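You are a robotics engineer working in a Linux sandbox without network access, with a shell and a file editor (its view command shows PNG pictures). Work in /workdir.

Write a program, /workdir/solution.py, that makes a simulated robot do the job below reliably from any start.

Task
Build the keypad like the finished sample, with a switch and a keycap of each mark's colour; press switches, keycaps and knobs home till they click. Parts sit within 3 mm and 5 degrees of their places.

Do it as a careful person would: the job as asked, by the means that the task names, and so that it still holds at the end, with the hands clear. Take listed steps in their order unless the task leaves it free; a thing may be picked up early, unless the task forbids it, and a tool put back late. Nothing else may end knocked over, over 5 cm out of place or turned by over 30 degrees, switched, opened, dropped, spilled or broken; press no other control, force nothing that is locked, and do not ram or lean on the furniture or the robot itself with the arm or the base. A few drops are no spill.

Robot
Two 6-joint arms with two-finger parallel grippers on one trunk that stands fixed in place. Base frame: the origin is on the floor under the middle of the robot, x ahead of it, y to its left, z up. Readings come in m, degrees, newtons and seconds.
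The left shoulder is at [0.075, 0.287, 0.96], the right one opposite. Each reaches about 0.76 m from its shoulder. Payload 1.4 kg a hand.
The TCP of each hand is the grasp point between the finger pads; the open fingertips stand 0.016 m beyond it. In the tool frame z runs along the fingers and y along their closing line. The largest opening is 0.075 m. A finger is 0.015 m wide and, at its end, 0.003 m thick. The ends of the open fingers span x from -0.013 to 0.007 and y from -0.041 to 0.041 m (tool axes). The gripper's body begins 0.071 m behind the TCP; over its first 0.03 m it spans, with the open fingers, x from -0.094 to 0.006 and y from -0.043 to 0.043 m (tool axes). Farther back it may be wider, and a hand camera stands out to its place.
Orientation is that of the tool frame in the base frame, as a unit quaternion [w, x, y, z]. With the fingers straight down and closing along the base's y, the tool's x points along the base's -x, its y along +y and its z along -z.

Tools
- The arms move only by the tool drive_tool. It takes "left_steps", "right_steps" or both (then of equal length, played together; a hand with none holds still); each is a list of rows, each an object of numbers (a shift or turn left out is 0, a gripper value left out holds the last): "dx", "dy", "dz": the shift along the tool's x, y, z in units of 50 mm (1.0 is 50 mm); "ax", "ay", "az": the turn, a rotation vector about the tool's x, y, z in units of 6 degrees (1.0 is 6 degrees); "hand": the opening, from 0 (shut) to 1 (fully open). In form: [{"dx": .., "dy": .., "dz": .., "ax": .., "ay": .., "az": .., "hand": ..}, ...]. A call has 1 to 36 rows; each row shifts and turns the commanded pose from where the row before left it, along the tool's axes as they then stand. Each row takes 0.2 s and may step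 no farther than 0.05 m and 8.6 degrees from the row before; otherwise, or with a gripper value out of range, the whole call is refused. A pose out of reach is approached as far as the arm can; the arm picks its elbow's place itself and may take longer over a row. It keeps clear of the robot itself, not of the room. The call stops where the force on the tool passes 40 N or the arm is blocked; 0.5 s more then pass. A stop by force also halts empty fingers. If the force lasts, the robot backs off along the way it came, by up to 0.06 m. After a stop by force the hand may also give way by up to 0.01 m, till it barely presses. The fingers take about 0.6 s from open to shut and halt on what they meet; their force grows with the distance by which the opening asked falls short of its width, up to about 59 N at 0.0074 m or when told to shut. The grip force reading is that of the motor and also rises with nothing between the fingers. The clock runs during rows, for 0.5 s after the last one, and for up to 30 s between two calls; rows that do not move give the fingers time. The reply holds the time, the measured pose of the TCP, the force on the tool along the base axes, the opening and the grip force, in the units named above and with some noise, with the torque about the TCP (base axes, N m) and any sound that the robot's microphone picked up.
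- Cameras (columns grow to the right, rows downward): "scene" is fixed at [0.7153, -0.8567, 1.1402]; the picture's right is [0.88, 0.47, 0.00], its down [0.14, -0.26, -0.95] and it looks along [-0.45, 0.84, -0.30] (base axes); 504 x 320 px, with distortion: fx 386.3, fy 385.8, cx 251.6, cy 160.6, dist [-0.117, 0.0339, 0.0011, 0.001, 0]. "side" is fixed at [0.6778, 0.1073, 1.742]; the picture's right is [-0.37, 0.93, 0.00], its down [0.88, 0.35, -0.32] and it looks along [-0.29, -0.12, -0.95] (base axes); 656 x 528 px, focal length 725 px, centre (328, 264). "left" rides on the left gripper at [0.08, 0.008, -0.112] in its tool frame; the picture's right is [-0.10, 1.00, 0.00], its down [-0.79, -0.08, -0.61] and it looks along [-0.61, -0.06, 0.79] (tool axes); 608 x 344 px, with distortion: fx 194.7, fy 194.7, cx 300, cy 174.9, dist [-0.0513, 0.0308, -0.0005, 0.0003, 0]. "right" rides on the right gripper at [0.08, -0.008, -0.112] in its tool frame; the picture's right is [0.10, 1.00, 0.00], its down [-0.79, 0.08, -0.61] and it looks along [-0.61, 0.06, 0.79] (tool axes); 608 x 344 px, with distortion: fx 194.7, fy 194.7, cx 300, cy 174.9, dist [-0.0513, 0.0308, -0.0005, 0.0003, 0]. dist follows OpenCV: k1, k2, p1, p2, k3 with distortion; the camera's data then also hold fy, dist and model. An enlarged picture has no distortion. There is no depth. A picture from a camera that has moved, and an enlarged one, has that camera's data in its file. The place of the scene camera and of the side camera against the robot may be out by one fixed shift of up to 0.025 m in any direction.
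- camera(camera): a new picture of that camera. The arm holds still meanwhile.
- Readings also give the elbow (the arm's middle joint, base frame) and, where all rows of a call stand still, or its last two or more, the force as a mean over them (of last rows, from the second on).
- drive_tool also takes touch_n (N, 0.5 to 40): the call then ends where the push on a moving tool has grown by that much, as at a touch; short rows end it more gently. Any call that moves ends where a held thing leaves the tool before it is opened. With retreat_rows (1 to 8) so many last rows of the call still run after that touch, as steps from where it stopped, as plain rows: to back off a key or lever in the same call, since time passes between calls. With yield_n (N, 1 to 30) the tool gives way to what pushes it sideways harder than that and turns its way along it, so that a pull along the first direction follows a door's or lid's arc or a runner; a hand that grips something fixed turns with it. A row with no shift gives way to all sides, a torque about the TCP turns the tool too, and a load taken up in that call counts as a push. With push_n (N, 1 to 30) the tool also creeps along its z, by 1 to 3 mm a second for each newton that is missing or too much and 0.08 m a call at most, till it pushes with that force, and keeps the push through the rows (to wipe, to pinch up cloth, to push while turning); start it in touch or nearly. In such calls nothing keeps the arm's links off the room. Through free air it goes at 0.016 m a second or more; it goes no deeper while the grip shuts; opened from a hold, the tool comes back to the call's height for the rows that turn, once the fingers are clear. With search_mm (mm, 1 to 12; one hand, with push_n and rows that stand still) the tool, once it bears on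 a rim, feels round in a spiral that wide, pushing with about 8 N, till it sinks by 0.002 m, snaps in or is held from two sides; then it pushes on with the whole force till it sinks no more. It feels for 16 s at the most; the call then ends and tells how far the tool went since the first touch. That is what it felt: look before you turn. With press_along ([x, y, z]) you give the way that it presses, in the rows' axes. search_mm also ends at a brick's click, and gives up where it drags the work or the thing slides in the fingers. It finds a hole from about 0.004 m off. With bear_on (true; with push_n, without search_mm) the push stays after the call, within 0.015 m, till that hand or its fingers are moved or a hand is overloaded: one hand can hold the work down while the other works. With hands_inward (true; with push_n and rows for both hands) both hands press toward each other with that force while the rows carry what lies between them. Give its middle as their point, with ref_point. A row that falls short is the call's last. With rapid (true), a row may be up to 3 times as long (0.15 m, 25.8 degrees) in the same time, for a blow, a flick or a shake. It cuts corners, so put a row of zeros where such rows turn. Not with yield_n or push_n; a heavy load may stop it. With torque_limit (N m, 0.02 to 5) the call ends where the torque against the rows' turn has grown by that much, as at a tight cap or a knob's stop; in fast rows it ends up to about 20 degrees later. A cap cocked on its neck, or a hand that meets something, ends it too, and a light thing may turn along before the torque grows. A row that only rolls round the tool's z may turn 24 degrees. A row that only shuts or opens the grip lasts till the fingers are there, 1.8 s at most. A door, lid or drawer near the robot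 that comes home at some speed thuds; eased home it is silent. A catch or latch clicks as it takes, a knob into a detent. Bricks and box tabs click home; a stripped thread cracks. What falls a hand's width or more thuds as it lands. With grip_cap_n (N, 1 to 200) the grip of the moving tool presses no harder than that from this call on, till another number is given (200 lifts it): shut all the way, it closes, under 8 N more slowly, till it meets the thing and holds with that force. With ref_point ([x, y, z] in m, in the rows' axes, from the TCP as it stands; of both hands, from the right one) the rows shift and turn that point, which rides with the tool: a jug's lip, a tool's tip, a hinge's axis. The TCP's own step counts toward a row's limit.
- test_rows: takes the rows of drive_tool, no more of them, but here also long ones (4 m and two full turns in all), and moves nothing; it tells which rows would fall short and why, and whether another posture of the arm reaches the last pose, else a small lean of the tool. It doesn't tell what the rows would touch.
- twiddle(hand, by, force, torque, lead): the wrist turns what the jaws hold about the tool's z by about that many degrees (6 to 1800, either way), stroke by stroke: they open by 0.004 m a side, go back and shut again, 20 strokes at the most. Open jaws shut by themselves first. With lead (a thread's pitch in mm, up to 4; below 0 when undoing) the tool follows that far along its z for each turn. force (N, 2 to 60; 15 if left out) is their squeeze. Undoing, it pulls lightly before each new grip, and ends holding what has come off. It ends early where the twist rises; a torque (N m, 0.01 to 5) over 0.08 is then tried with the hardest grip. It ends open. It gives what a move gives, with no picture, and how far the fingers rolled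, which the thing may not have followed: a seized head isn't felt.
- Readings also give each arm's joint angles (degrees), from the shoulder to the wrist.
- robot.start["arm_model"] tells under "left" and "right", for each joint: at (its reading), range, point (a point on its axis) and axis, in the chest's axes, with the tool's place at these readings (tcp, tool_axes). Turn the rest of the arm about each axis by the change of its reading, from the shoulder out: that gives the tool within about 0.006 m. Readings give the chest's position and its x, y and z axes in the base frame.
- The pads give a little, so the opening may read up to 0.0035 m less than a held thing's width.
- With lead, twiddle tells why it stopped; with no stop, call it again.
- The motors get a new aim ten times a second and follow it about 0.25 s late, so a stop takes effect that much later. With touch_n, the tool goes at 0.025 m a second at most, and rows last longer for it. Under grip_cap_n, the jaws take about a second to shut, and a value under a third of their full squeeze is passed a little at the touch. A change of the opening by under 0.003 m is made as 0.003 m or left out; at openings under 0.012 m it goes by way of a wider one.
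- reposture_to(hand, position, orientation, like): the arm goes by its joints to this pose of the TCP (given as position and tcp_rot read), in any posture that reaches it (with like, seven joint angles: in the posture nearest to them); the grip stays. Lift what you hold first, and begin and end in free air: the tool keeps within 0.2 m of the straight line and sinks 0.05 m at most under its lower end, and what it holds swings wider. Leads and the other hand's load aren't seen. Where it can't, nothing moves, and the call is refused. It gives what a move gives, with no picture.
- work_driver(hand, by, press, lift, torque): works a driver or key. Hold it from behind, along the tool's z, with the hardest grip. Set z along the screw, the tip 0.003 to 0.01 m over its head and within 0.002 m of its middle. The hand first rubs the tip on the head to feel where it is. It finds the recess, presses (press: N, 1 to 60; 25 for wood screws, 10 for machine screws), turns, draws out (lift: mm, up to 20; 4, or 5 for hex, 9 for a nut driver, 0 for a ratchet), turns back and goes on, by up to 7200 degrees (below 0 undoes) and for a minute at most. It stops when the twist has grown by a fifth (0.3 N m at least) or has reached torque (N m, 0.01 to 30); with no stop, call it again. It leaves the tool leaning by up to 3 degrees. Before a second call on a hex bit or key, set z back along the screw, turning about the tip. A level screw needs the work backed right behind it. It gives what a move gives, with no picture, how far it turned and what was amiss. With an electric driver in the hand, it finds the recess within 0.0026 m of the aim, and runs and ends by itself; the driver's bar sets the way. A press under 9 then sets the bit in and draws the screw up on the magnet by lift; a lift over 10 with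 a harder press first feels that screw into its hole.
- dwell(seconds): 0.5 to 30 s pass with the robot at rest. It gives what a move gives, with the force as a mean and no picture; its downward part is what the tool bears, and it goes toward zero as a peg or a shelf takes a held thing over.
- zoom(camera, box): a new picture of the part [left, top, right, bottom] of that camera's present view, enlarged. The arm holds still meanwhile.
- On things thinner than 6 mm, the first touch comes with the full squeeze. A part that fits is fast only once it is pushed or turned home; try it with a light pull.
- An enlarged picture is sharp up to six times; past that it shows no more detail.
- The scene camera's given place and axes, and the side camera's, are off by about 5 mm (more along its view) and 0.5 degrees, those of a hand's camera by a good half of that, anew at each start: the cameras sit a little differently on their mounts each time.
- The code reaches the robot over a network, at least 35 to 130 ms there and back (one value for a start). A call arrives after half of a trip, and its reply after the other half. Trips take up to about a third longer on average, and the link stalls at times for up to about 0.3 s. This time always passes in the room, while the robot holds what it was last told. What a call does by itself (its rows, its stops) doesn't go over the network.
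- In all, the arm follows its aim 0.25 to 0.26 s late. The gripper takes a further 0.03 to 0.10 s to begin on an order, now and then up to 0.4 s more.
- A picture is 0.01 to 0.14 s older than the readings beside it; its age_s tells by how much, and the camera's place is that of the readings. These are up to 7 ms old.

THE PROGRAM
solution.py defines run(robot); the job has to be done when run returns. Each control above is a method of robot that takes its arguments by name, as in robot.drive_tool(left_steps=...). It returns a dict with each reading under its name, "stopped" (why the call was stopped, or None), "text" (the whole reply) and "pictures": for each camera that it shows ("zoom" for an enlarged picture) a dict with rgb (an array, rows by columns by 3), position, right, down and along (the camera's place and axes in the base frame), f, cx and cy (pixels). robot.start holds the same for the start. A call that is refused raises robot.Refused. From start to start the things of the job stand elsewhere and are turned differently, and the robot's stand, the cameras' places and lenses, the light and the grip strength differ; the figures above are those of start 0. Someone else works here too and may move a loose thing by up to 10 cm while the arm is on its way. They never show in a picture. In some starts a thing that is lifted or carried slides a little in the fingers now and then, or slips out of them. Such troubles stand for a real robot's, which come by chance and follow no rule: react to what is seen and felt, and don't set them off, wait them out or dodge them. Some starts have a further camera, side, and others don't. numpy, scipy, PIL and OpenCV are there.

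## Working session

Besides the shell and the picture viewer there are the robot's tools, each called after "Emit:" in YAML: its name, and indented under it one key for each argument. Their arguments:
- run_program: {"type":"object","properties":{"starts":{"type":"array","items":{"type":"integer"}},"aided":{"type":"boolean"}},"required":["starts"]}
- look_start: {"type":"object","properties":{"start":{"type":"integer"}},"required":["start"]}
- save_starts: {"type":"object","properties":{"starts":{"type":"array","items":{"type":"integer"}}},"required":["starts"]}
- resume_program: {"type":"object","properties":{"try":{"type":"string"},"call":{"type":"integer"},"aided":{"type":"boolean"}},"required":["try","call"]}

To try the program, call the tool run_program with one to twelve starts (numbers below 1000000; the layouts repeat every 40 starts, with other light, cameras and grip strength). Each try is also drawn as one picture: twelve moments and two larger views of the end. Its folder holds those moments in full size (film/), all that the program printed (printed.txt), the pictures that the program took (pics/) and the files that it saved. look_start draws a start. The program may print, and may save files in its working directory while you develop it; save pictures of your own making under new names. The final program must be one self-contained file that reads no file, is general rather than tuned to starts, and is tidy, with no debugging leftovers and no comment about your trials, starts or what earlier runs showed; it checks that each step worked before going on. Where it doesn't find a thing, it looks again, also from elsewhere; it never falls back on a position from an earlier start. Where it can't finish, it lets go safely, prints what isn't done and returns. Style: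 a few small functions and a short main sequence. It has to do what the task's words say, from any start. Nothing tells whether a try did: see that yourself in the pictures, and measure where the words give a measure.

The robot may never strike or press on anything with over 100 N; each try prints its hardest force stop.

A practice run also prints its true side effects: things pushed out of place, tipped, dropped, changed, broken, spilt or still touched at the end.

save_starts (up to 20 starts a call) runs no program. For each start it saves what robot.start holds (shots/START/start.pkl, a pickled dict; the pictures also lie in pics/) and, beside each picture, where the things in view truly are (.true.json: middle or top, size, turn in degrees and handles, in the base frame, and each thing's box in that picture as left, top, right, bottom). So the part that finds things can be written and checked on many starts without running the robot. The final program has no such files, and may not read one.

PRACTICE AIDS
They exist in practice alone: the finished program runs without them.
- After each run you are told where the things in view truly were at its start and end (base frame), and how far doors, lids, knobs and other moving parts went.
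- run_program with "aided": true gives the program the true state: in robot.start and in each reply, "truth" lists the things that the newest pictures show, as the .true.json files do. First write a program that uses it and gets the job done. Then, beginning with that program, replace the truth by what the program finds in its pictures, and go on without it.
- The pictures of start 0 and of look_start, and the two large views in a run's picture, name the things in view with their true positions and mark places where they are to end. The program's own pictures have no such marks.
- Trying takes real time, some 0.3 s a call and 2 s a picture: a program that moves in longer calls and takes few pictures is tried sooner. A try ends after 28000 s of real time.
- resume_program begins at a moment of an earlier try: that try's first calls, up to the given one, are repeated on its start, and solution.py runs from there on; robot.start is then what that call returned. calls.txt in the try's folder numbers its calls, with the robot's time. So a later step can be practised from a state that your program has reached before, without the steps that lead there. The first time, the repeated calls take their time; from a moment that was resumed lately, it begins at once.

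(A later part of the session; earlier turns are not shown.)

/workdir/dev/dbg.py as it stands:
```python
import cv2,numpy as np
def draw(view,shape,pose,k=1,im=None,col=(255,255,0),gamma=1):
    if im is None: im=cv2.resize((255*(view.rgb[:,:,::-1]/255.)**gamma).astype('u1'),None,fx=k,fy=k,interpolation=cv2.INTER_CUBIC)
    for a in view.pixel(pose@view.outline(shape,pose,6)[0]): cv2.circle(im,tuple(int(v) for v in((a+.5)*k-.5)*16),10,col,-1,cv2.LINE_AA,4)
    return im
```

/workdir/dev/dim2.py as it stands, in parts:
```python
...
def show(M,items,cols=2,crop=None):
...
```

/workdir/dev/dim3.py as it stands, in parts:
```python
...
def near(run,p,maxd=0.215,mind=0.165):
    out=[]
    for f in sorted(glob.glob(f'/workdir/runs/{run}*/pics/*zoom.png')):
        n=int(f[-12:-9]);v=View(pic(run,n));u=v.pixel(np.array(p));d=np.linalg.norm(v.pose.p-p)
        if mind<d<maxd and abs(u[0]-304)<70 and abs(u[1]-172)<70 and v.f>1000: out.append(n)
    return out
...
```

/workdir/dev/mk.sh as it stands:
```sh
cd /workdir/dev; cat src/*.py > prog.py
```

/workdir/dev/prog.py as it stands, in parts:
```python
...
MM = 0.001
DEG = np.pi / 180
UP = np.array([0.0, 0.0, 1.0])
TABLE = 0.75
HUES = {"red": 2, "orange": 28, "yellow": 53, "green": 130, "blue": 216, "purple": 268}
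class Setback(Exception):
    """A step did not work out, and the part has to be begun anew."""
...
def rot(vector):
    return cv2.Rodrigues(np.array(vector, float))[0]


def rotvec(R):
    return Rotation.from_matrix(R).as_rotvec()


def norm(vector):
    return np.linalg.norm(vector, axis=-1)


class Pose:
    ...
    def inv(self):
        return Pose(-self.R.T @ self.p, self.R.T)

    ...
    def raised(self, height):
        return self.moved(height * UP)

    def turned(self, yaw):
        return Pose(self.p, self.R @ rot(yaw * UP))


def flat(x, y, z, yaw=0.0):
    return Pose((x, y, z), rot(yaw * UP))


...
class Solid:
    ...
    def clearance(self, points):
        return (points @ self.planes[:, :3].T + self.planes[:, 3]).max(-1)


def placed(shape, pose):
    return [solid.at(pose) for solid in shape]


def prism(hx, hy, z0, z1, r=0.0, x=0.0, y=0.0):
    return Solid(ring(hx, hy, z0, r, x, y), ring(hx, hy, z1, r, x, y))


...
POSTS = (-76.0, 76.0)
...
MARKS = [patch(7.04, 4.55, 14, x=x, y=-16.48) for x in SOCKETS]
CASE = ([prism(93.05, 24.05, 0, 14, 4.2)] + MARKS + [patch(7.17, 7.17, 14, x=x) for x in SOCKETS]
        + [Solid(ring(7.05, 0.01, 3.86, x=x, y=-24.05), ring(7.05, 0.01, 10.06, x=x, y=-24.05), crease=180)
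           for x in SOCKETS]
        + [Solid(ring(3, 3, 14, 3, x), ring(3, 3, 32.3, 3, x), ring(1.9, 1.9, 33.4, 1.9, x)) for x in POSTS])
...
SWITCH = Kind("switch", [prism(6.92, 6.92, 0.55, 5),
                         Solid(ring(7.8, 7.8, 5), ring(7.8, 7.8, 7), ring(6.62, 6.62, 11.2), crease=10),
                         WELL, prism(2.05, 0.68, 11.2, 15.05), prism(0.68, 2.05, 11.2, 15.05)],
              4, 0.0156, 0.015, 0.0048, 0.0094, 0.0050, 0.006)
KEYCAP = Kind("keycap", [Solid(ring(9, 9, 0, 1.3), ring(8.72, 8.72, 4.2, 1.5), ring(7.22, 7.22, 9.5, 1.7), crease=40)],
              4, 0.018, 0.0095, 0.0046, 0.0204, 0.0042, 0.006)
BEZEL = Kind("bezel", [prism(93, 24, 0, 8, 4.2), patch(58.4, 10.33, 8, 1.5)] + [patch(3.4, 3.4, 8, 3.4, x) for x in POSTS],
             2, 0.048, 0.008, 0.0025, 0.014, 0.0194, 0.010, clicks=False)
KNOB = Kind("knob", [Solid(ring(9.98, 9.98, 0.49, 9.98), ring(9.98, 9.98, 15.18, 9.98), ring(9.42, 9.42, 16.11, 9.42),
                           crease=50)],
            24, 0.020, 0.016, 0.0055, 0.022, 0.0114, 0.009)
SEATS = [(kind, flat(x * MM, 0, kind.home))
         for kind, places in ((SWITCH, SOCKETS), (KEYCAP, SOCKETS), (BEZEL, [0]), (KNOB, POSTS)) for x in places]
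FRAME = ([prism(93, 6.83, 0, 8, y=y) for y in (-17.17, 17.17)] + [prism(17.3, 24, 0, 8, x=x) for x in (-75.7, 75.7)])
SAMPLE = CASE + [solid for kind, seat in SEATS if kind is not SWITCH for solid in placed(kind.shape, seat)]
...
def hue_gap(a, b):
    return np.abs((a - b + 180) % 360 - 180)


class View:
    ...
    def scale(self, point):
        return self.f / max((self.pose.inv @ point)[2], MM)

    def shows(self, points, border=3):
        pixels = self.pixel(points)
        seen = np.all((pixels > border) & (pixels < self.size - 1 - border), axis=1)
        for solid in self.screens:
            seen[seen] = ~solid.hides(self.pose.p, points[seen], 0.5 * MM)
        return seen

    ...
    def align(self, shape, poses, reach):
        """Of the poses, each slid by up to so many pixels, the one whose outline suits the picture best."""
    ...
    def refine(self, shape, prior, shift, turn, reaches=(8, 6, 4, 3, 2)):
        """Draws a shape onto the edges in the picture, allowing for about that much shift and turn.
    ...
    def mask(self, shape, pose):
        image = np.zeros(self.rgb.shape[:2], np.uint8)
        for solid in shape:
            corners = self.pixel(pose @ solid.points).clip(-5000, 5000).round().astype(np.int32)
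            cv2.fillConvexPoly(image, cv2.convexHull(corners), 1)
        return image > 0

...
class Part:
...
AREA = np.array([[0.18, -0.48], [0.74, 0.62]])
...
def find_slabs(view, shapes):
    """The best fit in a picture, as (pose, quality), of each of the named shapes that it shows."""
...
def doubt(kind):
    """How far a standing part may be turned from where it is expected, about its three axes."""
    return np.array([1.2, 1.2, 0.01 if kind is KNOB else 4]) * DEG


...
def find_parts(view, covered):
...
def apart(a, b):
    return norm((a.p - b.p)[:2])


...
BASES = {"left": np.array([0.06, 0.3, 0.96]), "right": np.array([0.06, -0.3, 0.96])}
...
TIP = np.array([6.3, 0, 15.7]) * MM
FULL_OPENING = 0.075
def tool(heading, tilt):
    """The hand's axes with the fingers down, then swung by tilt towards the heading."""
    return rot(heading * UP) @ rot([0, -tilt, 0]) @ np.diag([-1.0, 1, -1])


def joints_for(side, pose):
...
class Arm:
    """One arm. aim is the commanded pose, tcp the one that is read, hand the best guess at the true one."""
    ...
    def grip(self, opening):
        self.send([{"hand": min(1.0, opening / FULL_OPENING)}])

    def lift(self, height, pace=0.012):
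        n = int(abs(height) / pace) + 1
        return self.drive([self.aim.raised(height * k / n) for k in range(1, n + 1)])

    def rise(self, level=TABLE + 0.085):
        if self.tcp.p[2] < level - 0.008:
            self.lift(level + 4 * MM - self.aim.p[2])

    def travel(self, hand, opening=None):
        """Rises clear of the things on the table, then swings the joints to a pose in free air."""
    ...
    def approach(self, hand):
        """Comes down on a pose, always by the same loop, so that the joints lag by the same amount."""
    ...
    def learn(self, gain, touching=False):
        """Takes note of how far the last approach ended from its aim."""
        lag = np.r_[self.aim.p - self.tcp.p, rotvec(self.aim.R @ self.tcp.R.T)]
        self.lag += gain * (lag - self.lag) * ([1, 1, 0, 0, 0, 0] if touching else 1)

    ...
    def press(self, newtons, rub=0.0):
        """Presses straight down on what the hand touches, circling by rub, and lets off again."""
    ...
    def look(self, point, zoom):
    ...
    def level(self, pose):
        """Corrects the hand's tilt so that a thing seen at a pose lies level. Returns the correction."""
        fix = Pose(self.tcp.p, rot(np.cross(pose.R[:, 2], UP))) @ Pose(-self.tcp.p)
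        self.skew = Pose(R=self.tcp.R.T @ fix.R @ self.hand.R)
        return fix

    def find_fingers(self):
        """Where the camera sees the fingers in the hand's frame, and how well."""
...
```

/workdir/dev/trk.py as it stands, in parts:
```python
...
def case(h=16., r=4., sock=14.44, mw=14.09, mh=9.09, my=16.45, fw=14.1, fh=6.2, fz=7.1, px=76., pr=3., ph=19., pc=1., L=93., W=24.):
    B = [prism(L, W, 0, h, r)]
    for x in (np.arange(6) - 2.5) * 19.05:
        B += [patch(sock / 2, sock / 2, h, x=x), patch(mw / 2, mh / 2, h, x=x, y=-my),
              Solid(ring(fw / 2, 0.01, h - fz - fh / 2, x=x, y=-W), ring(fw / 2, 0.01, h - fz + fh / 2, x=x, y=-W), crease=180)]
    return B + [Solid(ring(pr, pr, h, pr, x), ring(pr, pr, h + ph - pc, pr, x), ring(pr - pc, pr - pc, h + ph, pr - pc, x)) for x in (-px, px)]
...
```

```bash
cd /workdir/dev; cat > src/e_bench.py <<'E'
# ---------------------------------------------------------------- what is where

STATIONS = [("left", 0.45, 0.11, 16), ("left", 0.48, 0.36, 14), ("left", 0.30, 0.36, 0), ("left", 0.30, 0.10, 0),
            ("right", 0.46, -0.16, 16), ("right", 0.30, -0.17, 0),
            ("right", 0.38, -0.03, 6), ("right", 0.48, -0.04, 26), ("right", 0.52, -0.29, 22), ("right", 0.38, -0.31, 4),
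            ("left", 0.38, 0.02, 6), ("left", 0.38, 0.24, 4), ("left", 0.52, 0.21, 24), ("left", 0.39, 0.48, 4)]
FIRST_ROUND = 6


def track(view, shape, pose, reach, turn=0):
    """Finds a thing again that is expected within some metres and degrees of a pose."""
    guesses = [pose.turned(k * DEG) for k in range(-turn, turn + 1, 2)]
    return view.refine(shape, view.align(shape, guesses, int(reach * view.scale(pose.p)) + 4), 0.01, 3 * DEG)


def box(kind):
    return prism(93 if kind is BEZEL else kind.width / MM / 2, kind.width / MM / 2, -2, kind.height / MM)


class Bench:
    """The arms, and what is known about the things on the table."""

    def __init__(self, robot):
        self.arms = {side: Arm(robot, side) for side in BASES}
        self.loose, self.fitted = [], []
        self.case = self.sample = None
        self.sureness = {"case": 0.0, "sample": 0.0}
        self.mark_hues = [[] for _ in MARKS]
        self.colours = self.extent = None
        self.lost_at = np.array([0.45, 0.0])

    @property
    def keypad(self):
        return CASE + [solid for kind, pose in self.fitted for solid in placed(kind.shape, pose)]

    def use(self, side):
        for arm in self.arms.values():
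            if arm.side != side:
                self.park(arm)
        return self.arms[side]

    def park(self, arm):
        if not arm.parked:
            arm.travel(Pose((0.27, 1.55 * BASES[arm.side][1], 0.95), tool(0, 0)))
            arm.parked = True

    def slabs(self):
        return [(name, shape, pose) for name, shape, pose in
                (("case", self.keypad, self.case), ("sample", SAMPLE, self.sample)) if pose]

    def obstacles(self, but=None, case=True):
        solids = [box(part.kind).at(part.pose) for part in self.loose if part is not but]
        solids += [prism(96, 27, -2, 42).at(self.sample)] if self.sample else []
        solids += [prism(3, 3, 0, 33.4, x=x).at(self.case) for x in POSTS]
        if case:
            solids += placed([prism(93, 24, -2, 14)] + [box(kind).at(pose) for kind, pose in self.fitted], self.case)
        return solids

    def known(self, kind, colour):
        return [part for part in self.loose if (part.kind, part.colour) == (kind, colour)]

    def note(self, part):
        """Enters a sighting, unless a better one of the same part is there."""
        twins = [other for other in self.loose if (other.kind is BEZEL) == (part.kind is BEZEL) and (
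            apart(other.pose, part.pose) < (0.03 if (other.kind, other.colour) == (part.kind, part.colour) else 0.012))]
        if all(other.quality < part.quality for other in twins):
            self.loose = [other for other in self.loose if other not in twins] + [part]

    def scan_slabs(self, arm, view):
        shapes = {"case": self.keypad, "sample": SAMPLE, "bezel": BEZEL.shape}
        found = find_slabs(view, shapes)
        if not found:
            return
        pose, quality = max(found.values(), key=lambda fit: fit[1])
        fix = arm.level(pose) if quality > 0.65 else Pose()
        view.pose, view.screens = fix @ view.pose, placed(view.screens, fix)
        for name, (pose, quality) in found.items():
            pose = fix @ pose
            if any(other != name and apart(pose, at) < 0.045 and self.sureness[other] > quality
                   for other, _, at in self.slabs()):
                continue
            if name == "bezel":
                self.note(Part(BEZEL, "white", pose, 0.7 * quality))
            elif quality > self.sureness[name]:
                self.sureness[name] = quality
                setattr(self, name, pose)
            if name == "case" and quality > 0.6:
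                for hues, hue in zip(self.mark_hues, mark_hues(view, pose)):
                    hues += [hue] if np.isfinite(hue) else []

    def scan_parts(self, view, afresh=False):
        """Enters the small parts in a picture; afresh, it first forgets those that it should show."""
        covered = np.zeros(view.rgb.shape[:2], bool)
        for _, shape, pose in self.slabs():
            fit, quality = track(view, shape, pose, 0.025, 4)
            covered |= view.mask(shape, fit if quality > 0.5 else pose)
        if afresh:
            self.loose = [part for part in self.loose if part.kind is BEZEL
                          or not view.shows(part.pose.p[None], 0.015 * view.scale(part.pose.p))[0]]
        for part in find_parts(view, covered):
            self.note(part)
        for _, _, pose in self.slabs():
            self.loose = [part for part in self.loose if part.quality > 0.6
                          or np.any(np.abs(pose.inv @ part.pose.p)[:2] > (0.098, 0.030))]

    def visit(self, station):
        side, x, y, tilt = station
        arm = self.use(side)
        arm.travel(Pose((x, y, 0.92), tool(0, tilt * DEG)), None if arm.holding else 0.05)
        view = arm.look(arm.hand @ [0.08, 0, 0.2], 1.7)
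        self.scan_slabs(arm, view)
        self.scan_parts(view)
        return arm

    def search(self, found, near):
        """Looks from station after station, the nearest first, until something is found."""
        for station in sorted(STATIONS, key=lambda s: norm(np.array([s[1] + 0.002 * s[3], s[2]]) - near[:2])):
            if found():
                break
            self.visit(station)
        return found()

    def locate(self, kind, colour):
        if not self.case and not self.search(lambda: self.case, self.lost_at):
            raise Setback("the case is not to be seen")
        if not self.search(lambda: self.known(kind, colour), self.lost_at):
            raise Setback("it is not to be seen")
        return max(self.known(kind, colour), key=lambda part: part.quality)


def mark_hues(view, case):
    seen = view.shows(case @ [mark.points.mean(0) for mark in MARKS], 8)
    return [view.hue([mark], case) if shown else np.nan for mark, shown in zip(MARKS, seen)]


def survey(bench):
    """Maps the table, finds each camera's place on its hand and reads the colours of the marks."""
    offsets = {side: [] for side in BASES}
    for k, station in enumerate(STATIONS):
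        if k >= FIRST_ROUND and bench.case and bench.sample and all(bench.mark_hues):
            break
        arm = bench.visit(station)
        offsets[arm.side].append(arm.find_fingers())
    for side, fits in offsets.items():
        best = max(quality for _, quality in fits)
        offset = np.median([offset for offset, quality in fits if quality >= 0.75 * best], axis=0)
        bench.arms[side].mount = Pose(-offset) @ bench.arms[side].mount
    if not bench.case or sum(not hues for hues in bench.mark_hues) > 1:
        raise Setback("the case and its marks are not to be seen")
    gaps = [[np.sum(hue_gap(np.array(hues), hue)) for hue in HUES.values()] for hues in bench.mark_hues]
    bench.colours = [list(HUES)[k] for k in linear_sum_assignment(gaps)[1]]
    corners = [pose @ (x, 0, 0) for _, _, pose in bench.slabs() for x in (-0.09, 0.09)]
    corners += [part.pose.p for part in bench.loose if part.quality > 0.4] + [bench.case @ (0, 0.02, 0)]
    bench.extent = ConvexHull(np.array(corners)[:, :2]).equations


E
cat > src/f_plan.py <<'E'
# ---------------------------------------------------------------- choosing a grasp

HOVER = 0.058
BULK = np.array([(x, y, z) for x, z in ((103, -93), (119, -117), (63, -120)) for y in (-28, 0, 28)]
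                + [(x, y, -66) for x in (-98, -45, 8) for y in (-46, 0, 46)]) * MM


@dataclass
class Grasp:
    cost: float
    arm: Arm
    hand: Pose      # in the part's frame
    turn: float     # of the part's frame, as it lies
    target: Pose    # of the turned part: in the case's frame, or in the base frame for a stop on the table
    stop: bool = False


def hand_on(kind, tilt, shift=0.0):
    """The hand's pose on a part, closing along the part's y."""
    R, side = tool(0, tilt), 1 if tilt >= 0 else -1
    lowest = np.array([1 + 5.3 * side, 0, 15.7]) * MM
    return Pose([-shift - side * 5 * MM * np.cos(tilt) ** 6, 0, kind.grip] - R @ lowest, R)


def opening_for(kind):
    return kind.width + (0.014 if kind is BEZEL else 0.011)


def finger_points(opening):
    return np.array([(7 - u * (12 + 22.5 * v), side * (opening / MM / 2 + w * (2.8 + 3.7 * v)), 15.5 - 21.5 * v)
                     for u, v, w, side in product((0, 0.5, 1), np.linspace(0, 1, 5), (0, 1), (-1, 1))]) * MM


def effort(arm, hand, pads, obstacles):
    """A cost that grows as the joints near their limits and as the hand comes close to things."""
    q = np.array([joints_for(arm.side, hand.raised(h) @ arm.skew.inv) for h in (0, HOVER)]).T / DEG
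    spare = np.array([(q[2] - 30) / 20, (88 - abs(q[3])) / 8, (118 - abs(q[5])) / 10, (116 - q[1]) / 8]).min(1)
    points = hand @ np.vstack([BULK, pads])
    room = np.array([solid.clearance(points) for solid in obstacles] + [np.ones(len(points))])
    room[-1, :len(BULK)] = points[:len(BULK), 2] - TABLE
    crowding = np.maximum(0, 5 * MM - room.min(1)) / (2.5 * MM)
    return 25 * np.sum(np.maximum(0, 1 - spare) ** 2) + np.sum(np.minimum(crowding, 6) ** 2)


def grasps(bench, part, targets, stop):
    """The best way to take a part to one of the targets for each arm and tilt, with the cost of its second half."""
    kind, pads = part.kind, finger_points(opening_for(part.kind))
    around, at_target = bench.obstacles(part), bench.obstacles(part, case=stop)
    tilts = np.arange(-24 if kind is BEZEL else 0, 46, 4) * DEG
    for arm, tilt, shift in product(bench.arms.values(), tilts, (0.015, 0.035) if kind is BEZEL else (0,)):
        hand = hand_on(kind, tilt, shift)
        pick, turn = min((effort(arm, part.pose.turned(turn) @ hand, pads, around), turn) for turn in turns(kind))
        place, k = min((effort(arm, (target if stop else bench.case @ target) @ hand, pads, at_target) + extra, k)
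                       for k, (target, extra) in enumerate(targets))
        place += (0.15 if stop else 0.5) * (tilt / (10 * DEG)) ** 2
        yield Grasp(pick + place + 0.3 * arm.parked, arm, hand, turn, targets[k][0], stop), place


def turns(kind):
    return np.arange(kind.turns) * 2 * np.pi / kind.turns


def free_spot(bench, kind, arms, but=None):
    """An empty place among the things on the table that is easy to reach for the arms."""
    xs, ys = np.meshgrid(np.arange(*AREA[:, 0], 0.01), np.arange(*AREA[:, 1], 0.01))
    spots = np.c_[xs.ravel(), ys.ravel(), np.full(xs.size, TABLE)]
    size = 0.097 if kind is BEZEL else 0.014
    room = np.min([solid.clearance(spots + 0.004 * UP) for solid in bench.obstacles(but)], axis=0) - size
    outside = (spots[:, :2] @ bench.extent[:, :2].T + bench.extent[:, 2]).max(1)
    cost = 20 * np.maximum(0, 0.028 - room) + 60 * np.maximum(0, outside + 0.015) + 0.1 * norm(spots - bench.case.p)
    for arm in arms:
        cost += 2 * np.maximum(0, norm((spots - BASES[arm.side])[:, :2]) - 0.42)
    return spots[cost.argmin()]


def choose_grasp(bench, part, seat, may_stop):
    """A grasp for the way to the seat, or for a stop on the table if a new grip there is much better."""
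    beside = any(kind is part.kind and apart(pose, seat) < 0.025 for kind, pose in bench.fitted)
    between = beside * (2.5 if part.kind is KEYCAP else 0.5)
    targets = [(seat.turned(turn), between * abs(np.sin(turn))) for turn in turns(part.kind)]
    ways = list(grasps(bench, part, targets, stop=False))
    direct = min((grasp for grasp, _ in ways), key=lambda grasp: grasp.cost)
    ideal, least = min(ways, key=lambda way: way[1])
    if not may_stop or direct.cost < least + 4:
        return direct
    nearest = min(bench.arms.values(), key=lambda arm: norm(part.pose.p - BASES[arm.side]))
    spot = free_spot(bench, part.kind, [nearest, ideal.arm], part)
    targets = [(flat(*spot, yaw * DEG), 0) for yaw in range(-90, 91, 30)]
    detour = min((grasp for grasp, _ in grasps(bench, part, targets, stop=True)), key=lambda grasp: grasp.cost)
    return detour if detour.cost + least + 4 < direct.cost else direct


E
cat > src/g_job.py <<'E'
# ---------------------------------------------------------------- taking a part

def close_in(bench, kind, colour, seat, may_stop):
    """Goes over a part until a look from there bears out the part and the grasp planned for it."""
    arm = None
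    for visit in range(7):
        part = bench.locate(kind, colour)
        grasp = choose_grasp(bench, part, seat, may_stop)
        hover = (part.pose.turned(grasp.turn) @ grasp.hand).raised(HOVER)
        in_sight = grasp.arm is arm and apart(hover, arm.hand) < 0.05 and part.quality > 0.45
        in_sight = in_sight and (visit > 2 or norm(rotvec(hover.R @ arm.hand.R.T)) < 35 * DEG)
        arm = bench.use(grasp.arm.side)
        arm.travel(hover, opening_for(kind))
        if in_sight:
            return part, grasp
        bench.lost_at = part.pose.p
        view = arm.look(part.pose.p, 1.7 if kind is BEZEL else 2.2)
        bench.loose.remove(part)
        if kind is BEZEL:
            pose, quality = track(view, kind.shape, part.pose, 0.035, 8)
            if quality > 0.5:
                bench.note(Part(kind, colour, arm.level(pose) @ pose, quality))
        else:
            bench.scan_parts(view, afresh=True)
    raise Setback("it is not where it was seen")


def take(bench, part, grasp):
    arm, kind, pose = grasp.arm, part.kind, part.pose.turned(grasp.turn)
    bench.loose = [other for other in bench.loose if other is not part
                   and (kind is KNOB or other not in bench.known(kind, part.colour))]
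    for step in range(7):
        arm.approach((pose @ grasp.hand).raised(0.016 if step == 0 else 0))
        arm.learn(0.8 if step == 0 else 0.5)
        view = arm.look(pose @ [0, 0, 0.008], 2 if kind is BEZEL else 6)
        guesses = [pose] if step or kind is KNOB else [pose.turned(k * DEG) for k in (-4, -2, 0, 2, 4)]
        guess = view.align(kind.shape, guesses, int((0.009 if step == 0 else 0.004) * view.scale(pose.p)))
        pose, quality = view.refine(kind.shape, flat(*guess.p, guess.yaw), 0.01, doubt(kind), (12, 8, 6, 4, 3, 2))
        if quality < 0.35:
            raise Setback("it is not where it was seen")
        miss = np.abs((pose.inv @ arm.hand).p - grasp.hand.p)
        if step and np.all(miss < np.array([1.5, 2.5, 0.55 if kind.turns == 4 else 1.0]) * MM * (0.85 + 0.15 * step)):
            break
    else:
        raise Setback("the hand does not get round it")
    held = arm.hand.inv @ pose
    arm.grip(0)
    if not 0.8 * kind.width < arm.opening < 1.1 * kind.width:
        arm.grip(opening_for(kind))
        raise Setback("the fingers missed it")
    arm.holding = part
    arm.held = arm.gripped = Pose(held.p * [1, 0, 1], rot(np.cross(held.R[:, 1], [0, 1, 0])) @ held.R)


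def let_go(arm, by):
    arm.holding = None
    arm.grip(arm.opening + by)
    arm.rise()


def put_down(bench, arm, pose):
    part = arm.holding
    arm.travel(pose.raised(HOVER) @ arm.held.inv)
    arm.lift(-HOVER - 0.014, pace=0.007)
    bench.note(Part(part.kind, part.colour, flat(*(arm.hand @ arm.held).p[:2], TABLE, pose.yaw), 1.0))
    let_go(arm, 0.012)


def fetch(bench, kind, colour, seat):
    """Gets a part into the hand that is to fit it. Returns that arm and the part's pose in the case."""
    for stops in range(3):
        part, grasp = close_in(bench, kind, colour, seat, may_stop=stops < 2)
        take(bench, part, grasp)
        if not grasp.stop:
            return grasp.arm, grasp.target
        put_down(bench, grasp.arm, grasp.target)


# ---------------------------------------------------------------- fitting a part

def see_held(arm, view):
    """Measures how the part lies in the fingers, in which it may have slid."""
    kind, prior = arm.holding.kind, arm.hand @ arm.gripped
    pose, quality = view.refine(kind.shape, prior, 0.4 * MM, 0.5 * DEG, (4, 3, 2))
    if quality < 0.5:
        pivot = arm.hand @ Pose(TIP)
        guesses = [pivot @ Pose(R=rot([0, k * DEG, 0])) @ pivot.inv @ prior for k in range(-24, 25, 3)]
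        guess = view.align(kind.shape, guesses, int(0.008 * view.scale(prior.p)))
        slid, better = view.refine(kind.shape, guess, 2 * MM, np.array([0.5, 2, 0.5]) * DEG)
        if better > quality + 0.1:
            pose, arm.gripped = slid, arm.hand.inv @ slid
    arm.held = arm.hand.inv @ pose
    view.screens += placed(FRAME if kind is BEZEL else kind.shape, pose)


def see_case(bench, arm, point, wide=False):
    """Measures the case's pose, and that of the part in the hand, in a picture around a point of the case."""
    large = arm.holding and arm.holding.kind is BEZEL
    view = arm.look(bench.case @ point, 1.8 if wide or large else 4)
    if arm.holding:
        see_held(arm, view)
    pose, quality = track(view, bench.keypad, bench.case, *((0.032, 8) if wide else (0.005,)))
    wrong = [hue_gap(hue, HUES[colour]) > 25 for hue, colour in zip(mark_hues(view, pose), bench.colours)]
    if quality < 0.35 or wide and not bench.fitted and sum(wrong) > 1:
        if not wide:
            return see_case(bench, arm, point, wide=True)
        raise Setback("the case is not where it was seen")
    fix = arm.level(pose) if wide else Pose()
    view.pose, view.screens, bench.case = fix @ view.pose, placed(view.screens, fix), fix @ pose
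    return view


def insert(bench, arm, target):
    """Lowers the part onto its seat, again and again around the measured place, until it goes in."""
    kind = arm.holding.kind

    def lower(height, ahead=0.0):
        arm.approach((bench.case @ target @ Pose((ahead, 0, height))) @ arm.held.inv)

    def offset():
        see_case(bench, arm, target.p + kind.rim * UP - ([0.02, 0, 0] if kind is BEZEL else 0 * UP) @ target.R.T)
        return ((bench.case @ target).inv @ arm.hand @ arm.held).p

    arm.travel((bench.case @ target).raised(max(kind.rim + 0.024, 0.05 - kind.home)) @ arm.held.inv)
    see_case(bench, arm, target.p, wide=True)
    for height, gain in ((0.013, 0.8), (0.005, 0.5)):
        lower(kind.rim + height)
        arm.learn(gain)
        offset()
    inside = kind.rim - (3 * MM if kind.rim > 0.01 else 1.4 * MM)
    for ahead in (0, 0, -1, 1, 0, -1, 1, -2, 2, 0, -3, 3):
        lower(kind.rim - kind.plunge, ahead * MM)
        miss = offset()
        if miss[2] > inside:
            arm.learn(0.4, touching=True)
            if norm(miss[:2]) < 1.6 * MM or miss[2] < kind.rim - 0.3 * MM:
                arm.press(3.5, rub=0.003)
                miss = offset()
        if miss[2] < inside and norm(miss[:2]) < 3 * MM:
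            return miss[2]
    raise Setback("it does not go in")


def press_until_click(arm, before):
    for newtons in (9, 16, 22, 28):
        if arm.clicks == before:
            arm.press(newtons)
    return arm.clicks > before


def inspect(bench, arm, kind, target):
    """The pose of a part against its seat, or None if it is not there."""
    view = see_case(bench, arm, target.p, wide=kind is BEZEL)
    view.screens += placed([solid for other, pose in bench.fitted if kind is not BEZEL and other is not SWITCH
                            and other is not BEZEL for solid in placed(other.shape, pose)] + CASE[:1], bench.case)
    seat = bench.case @ target
    fits = [view.refine(kind.shape, seat.raised(height * MM), np.array([0.5, 0.5, 2]) * MM, doubt(kind), (6, 4, 3, 2))
            for height in (0, 1.5, 4, 8)]
    pose, quality = max(fits, key=lambda fit: fit[1])
    return seat.inv @ pose if quality > 0.4 else None


def poke(bench, kind, target):
    """Presses a part home with the closed fingertips. True if it clicked."""
    pads, obstacles = finger_points(0), bench.obstacles(case=False)
    top = Pose(target.p + kind.height * UP + (bench.case.R.T @ UP) * 0)
    ways = [(effort(arm, bench.case @ top @ hand, pads[:0], obstacles) + 0.3 * (tilt / 10) ** 2 + abs(swerve) / 15, arm, hand)
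            for arm, swerve, tilt in product(bench.arms.values(), range(-45, 46, 15), range(8, 46, 4))
            for reach in [bench.case @ top.p - BASES[arm.side]]
            for R in [tool(np.arctan2(reach[1], reach[0]) + swerve * DEG - bench.case.yaw, tilt * DEG)]
            for hand in [Pose(-R @ (TIP - [1.5 * MM, 0, 0]), R)]]
    _, arm, hand = min(ways, key=lambda way: way[0])
    bench.use(arm.side).travel((bench.case @ top @ hand).raised(0.04), 0)
    see_case(bench, arm, top.p, wide=True)
    for height in (0.014, 0.007):
        arm.approach((bench.case @ top @ hand).raised(height))
        arm.learn(0.7)
        see_case(bench, arm, top.p)
    before = arm.clicks
    arm.approach((bench.case @ top @ hand).raised(-0.003))
    clicked = press_until_click(arm, before)
    arm.rise()
    arm.grip(0.04)
    return arm, clicked


def fit_part(bench, kind, colour, seat):
    arm, target = fetch(bench, kind, colour, seat)
    before = arm.clicks
    proud = insert(bench, arm, target)
    arm.lift(-max(0.0, proud) - 2 * MM, pace=0.004)
    if kind.clicks:
        clicked = press_until_click(arm, before)
    else:
        arm.press(4)
    let_go(arm, 0.004 if kind.turns == 4 else 0.01)
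    arm.grip(FULL_OPENING if kind is BEZEL else 0.04)
    pose = inspect(bench, arm, kind, target)
    for _ in range(2):
        if pose and kind.clicks and not clicked:
            arm, clicked = poke(bench, kind, target)
            pose = inspect(bench, arm, kind, target)
    if not pose:
        raise Setback("it is not in its seat")
    bench.fitted.append((kind, target))
    return (clicked or not kind.clicks) and norm(pose.p) < 2.5 * MM


def build(bench, kind, colour, seat):
    """Fits one part, beginning anew after a setback. True once it is home."""
    for _ in range(5):
        try:
            return fit_part(bench, kind, colour, seat)
        except Setback as setback:
            print(f"{colour} {kind.name}: {setback}")
            free_hands(bench)
    return False


def free_hands(bench):
    for arm in bench.arms.values():
        if not arm.parked:
            bench.lost_at = arm.hand.p
            arm.rise()
        if arm.holding:
            spot = free_spot(bench, arm.holding.kind, [arm])
            reach = spot - BASES[arm.side]
            put_down(bench, arm, flat(*spot, np.arctan2(reach[1], reach[0])))


def run(robot):
    bench = Bench(robot)
    survey(bench)
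    colours = bench.colours * 2 + ["white", "brass", "brass"]
    for (kind, seat), colour in zip(SEATS, colours):
        if not build(bench, kind, colour, seat):
            print(f"Not done: {colour} {kind.name}")
    for arm in bench.arms.values():
        bench.park(arm)
E
sh mk.sh; cat > wrap.py <<'E'
"""Debug wrapper: logs and overlays around prog.py."""
import sys,time,pickle,os,traceback; sys.path.insert(0,'/workdir/dev')
import numpy as np,cv2,prog as P
from dbg import draw
np.set_printoptions(precision=1,suppress=True,linewidth=170)
P.Pose.__repr__=lambda s:f'<{(s.p*1000).round(1)} {np.degrees(P.rotvec(s.R)).round(1)}>'
LOG=[None];N=[0];T0=time.time();STAT={}
def log(*a): print(*a,file=LOG[0],flush=True)
def hook(obj,name,after=None,before=None):
    f=getattr(obj,name)
    def g(*a,**k):
        if before: before(*a,**k)
        r=f(*a,**k)
        if after: after(r,*a,**k)
        return r
    setattr(obj,name,g)
def save(view,tag,*pairs):
    im=None
    for (sh,p),c in zip(pairs,((255,255,0),(255,0,255),(0,255,0))*9): im=draw(view,sh,p,im=im,col=c,gamma=.75)
    if im is None: im=view.rgb[:,:,::-1]
    N[0]+=1;cv2.imwrite(f'v{N[0]:03d}_{tag}.jpg',im);return f'v{N[0]:03d}'
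last={}
def a_refine(r,view,shape,*a,**k):
    if not hasattr(view,'fits'): view.fits=[]
    view.fits.append((shape,r[0],r[1]));last['view']=view
hook(P.View,'refine',a_refine)
def a_look(v,arm,*a):
    u=last.get('look')
    if u is not None and last.get('taking') and hasattr(u,'fits'): tk(u,last['hand'])
    last['look']=v;last['hand']=arm.hand
def tk(u,hand):
    sh,p,q=u.fits[-1];log('   take',save(u,'take',(sh,p)),f'q{q:.2f} tip',(p.inv@hand@P.TIP)*1000,f'lean {p.lean/P.DEG:.1f}')
hook(P.Arm,'look',a_look)
def b_take(bench,part,g): last['taking']=True;last['look']=None
def a_take(r,bench,part,g):
    last['taking']=False;tk(last['look'],last['hand']);log(f'  gripped {g.arm.opening*1000:.1f} lag',g.arm.lag[:3]*1000)
hook(P,'take',a_take,b_take)
def a_send(ok,arm,rows):
    STAT['calls']=STAT.get('calls',0)+1
hook(P.Arm,'send',a_send)
def a_read(r,arm,reply):
    if reply.get('stopped'): log('  STOP',reply['stopped']);STAT['stops']=STAT.get('stops',0)+1
    if reply.get('heard'): log('  heard',reply['heard'])
    last['t']=reply.get('time_s',last.get('t'))
hook(P.Arm,'read',a_read)
def a_scan(r,bench,view,afresh=False):
    log('  scan',save(view,'scan',*[(p.kind.shape,p.pose) for p in bench.loose][:27]),len(bench.loose))
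hook(P.Bench,'scan_parts',a_scan)
def a_survey(r,bench):
    log('case',bench.case,bench.sureness,'sample',bench.sample,bench.colours)
    for p in bench.loose: log('  ',p.colour,p.kind.name,p.pose,f'{p.quality:.2f}')
    for a in bench.arms.values(): log(a.side,'skew',a.skew,'mount',a.mount)
hook(P,'survey',a_survey)
def a_choose(g,bench,part,*a,**k):
    R=g.hand.R;log(f'  plan {g.arm.side} cost {g.cost:.1f} tilt {np.degrees(np.arctan2(R[0,2],-R[2,2])):.0f} pickhead {(np.degrees(part.pose.yaw+g.turn)+180)%360-180:.0f} target {g.target}',"STOP-OVER" if g.stop else '','part',part.pose.p*1000,f'{part.quality:.2f}')
    if g.stop: STAT['relay']=STAT.get('relay',0)+.5
hook(P,'choose_grasp',a_choose)
def b_insert(bench,arm,target): last['target']=target;last['pecks']=0
hook(P,'insert',None,b_insert)
def a_see(view,bench,arm,point,wide=False):
    pairs=[(bench.keypad,bench.case)];o=f'case q{view.fits[-1][2]:.2f}'
    if arm.holding:
        pairs.append((arm.holding.kind.shape,arm.hand@arm.held));e=(bench.case@last['target']).inv@arm.hand@arm.held
        o+=f" held q{'/'.join(f'{f[2]:.2f}' for f in view.fits[:-1])} d{(arm.gripped.inv@arm.held).p*1000} rel {e} rim {arm.holding.kind.rim*1000:.1f}"
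    sc=view.screens;view.screens=sc[:2];log('   see',save(view,'see',*pairs),'W' if wide else '',o);view.screens=sc
hook(P,'see_case',a_see)
hook(P.Arm,'press',lambda r,arm,n,rub=0:log(f'   press {n}'))
def a_insp(r,bench,arm,kind,target):
    v=last['view'];b=max(v.fits[-4:],key=lambda f:f[2]);log('  inspect',save(v,'insp',b[:2]),r,f'q{b[2]:.2f}')
hook(P,'inspect',a_insp)
def b_poke(*a): log('  POKE');STAT['poke']=STAT.get('poke',0)+1
hook(P,'poke',None,b_poke)
def b_fit(bench,kind,colour,seat): last['taking']=False;log(f"== {colour} {kind.name} t={last.get('t')} real {time.time()-T0:.0f}")
hook(P,'fit_part',None,b_fit)
def run(robot):
    LOG[0]=open('log.txt','w');P.print=lambda *a:(log('!!',*a),print(*a))
    try: P.run(robot)
    except Exception: log(traceback.format_exc());raise
    print(STAT,f'real {time.time()-T0:.0f}')
E
cat > ../solution.py <<'E'
import sys; sys.path.insert(0,'/workdir/dev')
from wrap import run
E
python3 -c "import wrap"
```

```text
(no output)
```

Emit:
run_program:
  starts: [12]

```text
start 12: the program crashed; ended at 892 s after 477 calls; force stops 0; side effects: none; picture: runs/023_start12/film.png
truly, at the start (base frame, m): keypad case middle [0.52, 0.07, 0.768], turned -90.0 degrees; keypad bezel middle [0.405, 0.07, 0.754], turned -90.0 degrees; green key switch middle [0.455, 0.076, 0.758], turned -64.0 degrees; green keycap middle [0.594, -0.094, 0.755], turned -81.0 degrees; red key switch middle [0.42, 0.402, 0.758], turned -45.0 degrees; red keycap middle [0.569, -0.165, 0.755], turned -166.0 degrees; blue key switch middle [0.458, 0.026, 0.758], turned 21.0 degrees; blue keycap middle [0.499, -0.077, 0.755], turned 17.0 degrees; yellow key switch middle [0.394, 0.266, 0.758], turned -176.0 degrees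; yellow keycap middle [0.417, -0.079, 0.755], turned 64.0 degrees; purple key switch middle [0.45, 0.273, 0.758], turned -144.0 degrees; purple keycap middle [0.573, -0.024, 0.755], turned -126.0 degrees; orange key switch middle [0.397, 0.204, 0.758], turned -49.0 degrees; orange keycap middle [0.453, -0.027, 0.755], turned -1.0 degrees; brass knob middle [0.545, -0.075, 0.758], turned -105.0 degrees; brass knob middle [0.413, -0.211, 0.758], turned -152.0 degrees
truly, at the end (base frame, m): keypad case middle [0.521, 0.069, 0.768], turned -90.0 degrees; keypad bezel middle [0.521, 0.069, 0.77], turned -90.0 degrees; green key switch middle [0.521, 0.117, 0.769], turned 0.0 degrees; green keycap middle [0.521, 0.117, 0.777], turned 90.0 degrees; red key switch middle [0.521, 0.098, 0.769], turned -90.0 degrees; red keycap middle [0.521, 0.098, 0.777], turned 90.0 degrees; blue key switch middle [0.521, 0.079, 0.769], turned 0.0 degrees; blue keycap middle [0.521, 0.079, 0.777], turned 0.0 degrees; yellow key switch middle [0.521, 0.06, 0.769], turned -180.0 degrees; yellow keycap middle [0.521, 0.06, 0.777], turned 90.0 degrees; purple key switch middle [0.521, 0.041, 0.769], turned -180.0 degrees; purple keycap middle [0.521, 0.041, 0.777], turned -180.0 degrees; orange key switch middle [0.521, 0.022, 0.769], turned -90.0 degrees; orange keycap middle [0.521, 0.022, 0.777], turned -90.0 degrees; brass knob middle [0.545, -0.075, 0.758], turned -105.0 degrees; brass knob middle [0.413, -0.211, 0.758], turned -152.0 degrees
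Traceback (most recent call last):
  File "/workdir/dev/wrap.py", line 77, in run
    try: P.run(robot)
         ~~~~~^^^^^^^
  File "/workdir/dev/prog.py", line 1103, in run
    if not build(bench, kind, colour, seat):
           ~~~~~^^^^^^^^^^^^^^^^^^^^^^^^^^^
  File "/workdir/dev/prog.py", line 1080, in build
    return fit_part(bench, kind, colour, seat)
  File "/workdir/dev/wrap.py", line 13, in g
    r=f(*a,**k)
  File "/workdir/dev/prog.py", line 1073, in fit_part
    return (clicked or not kind.clicks) and norm(pose.p) < 2.5 * MM
            ^^^^^^^
UnboundLocalError: cannot access local variable 'clicked' where it is not associated with a value
```

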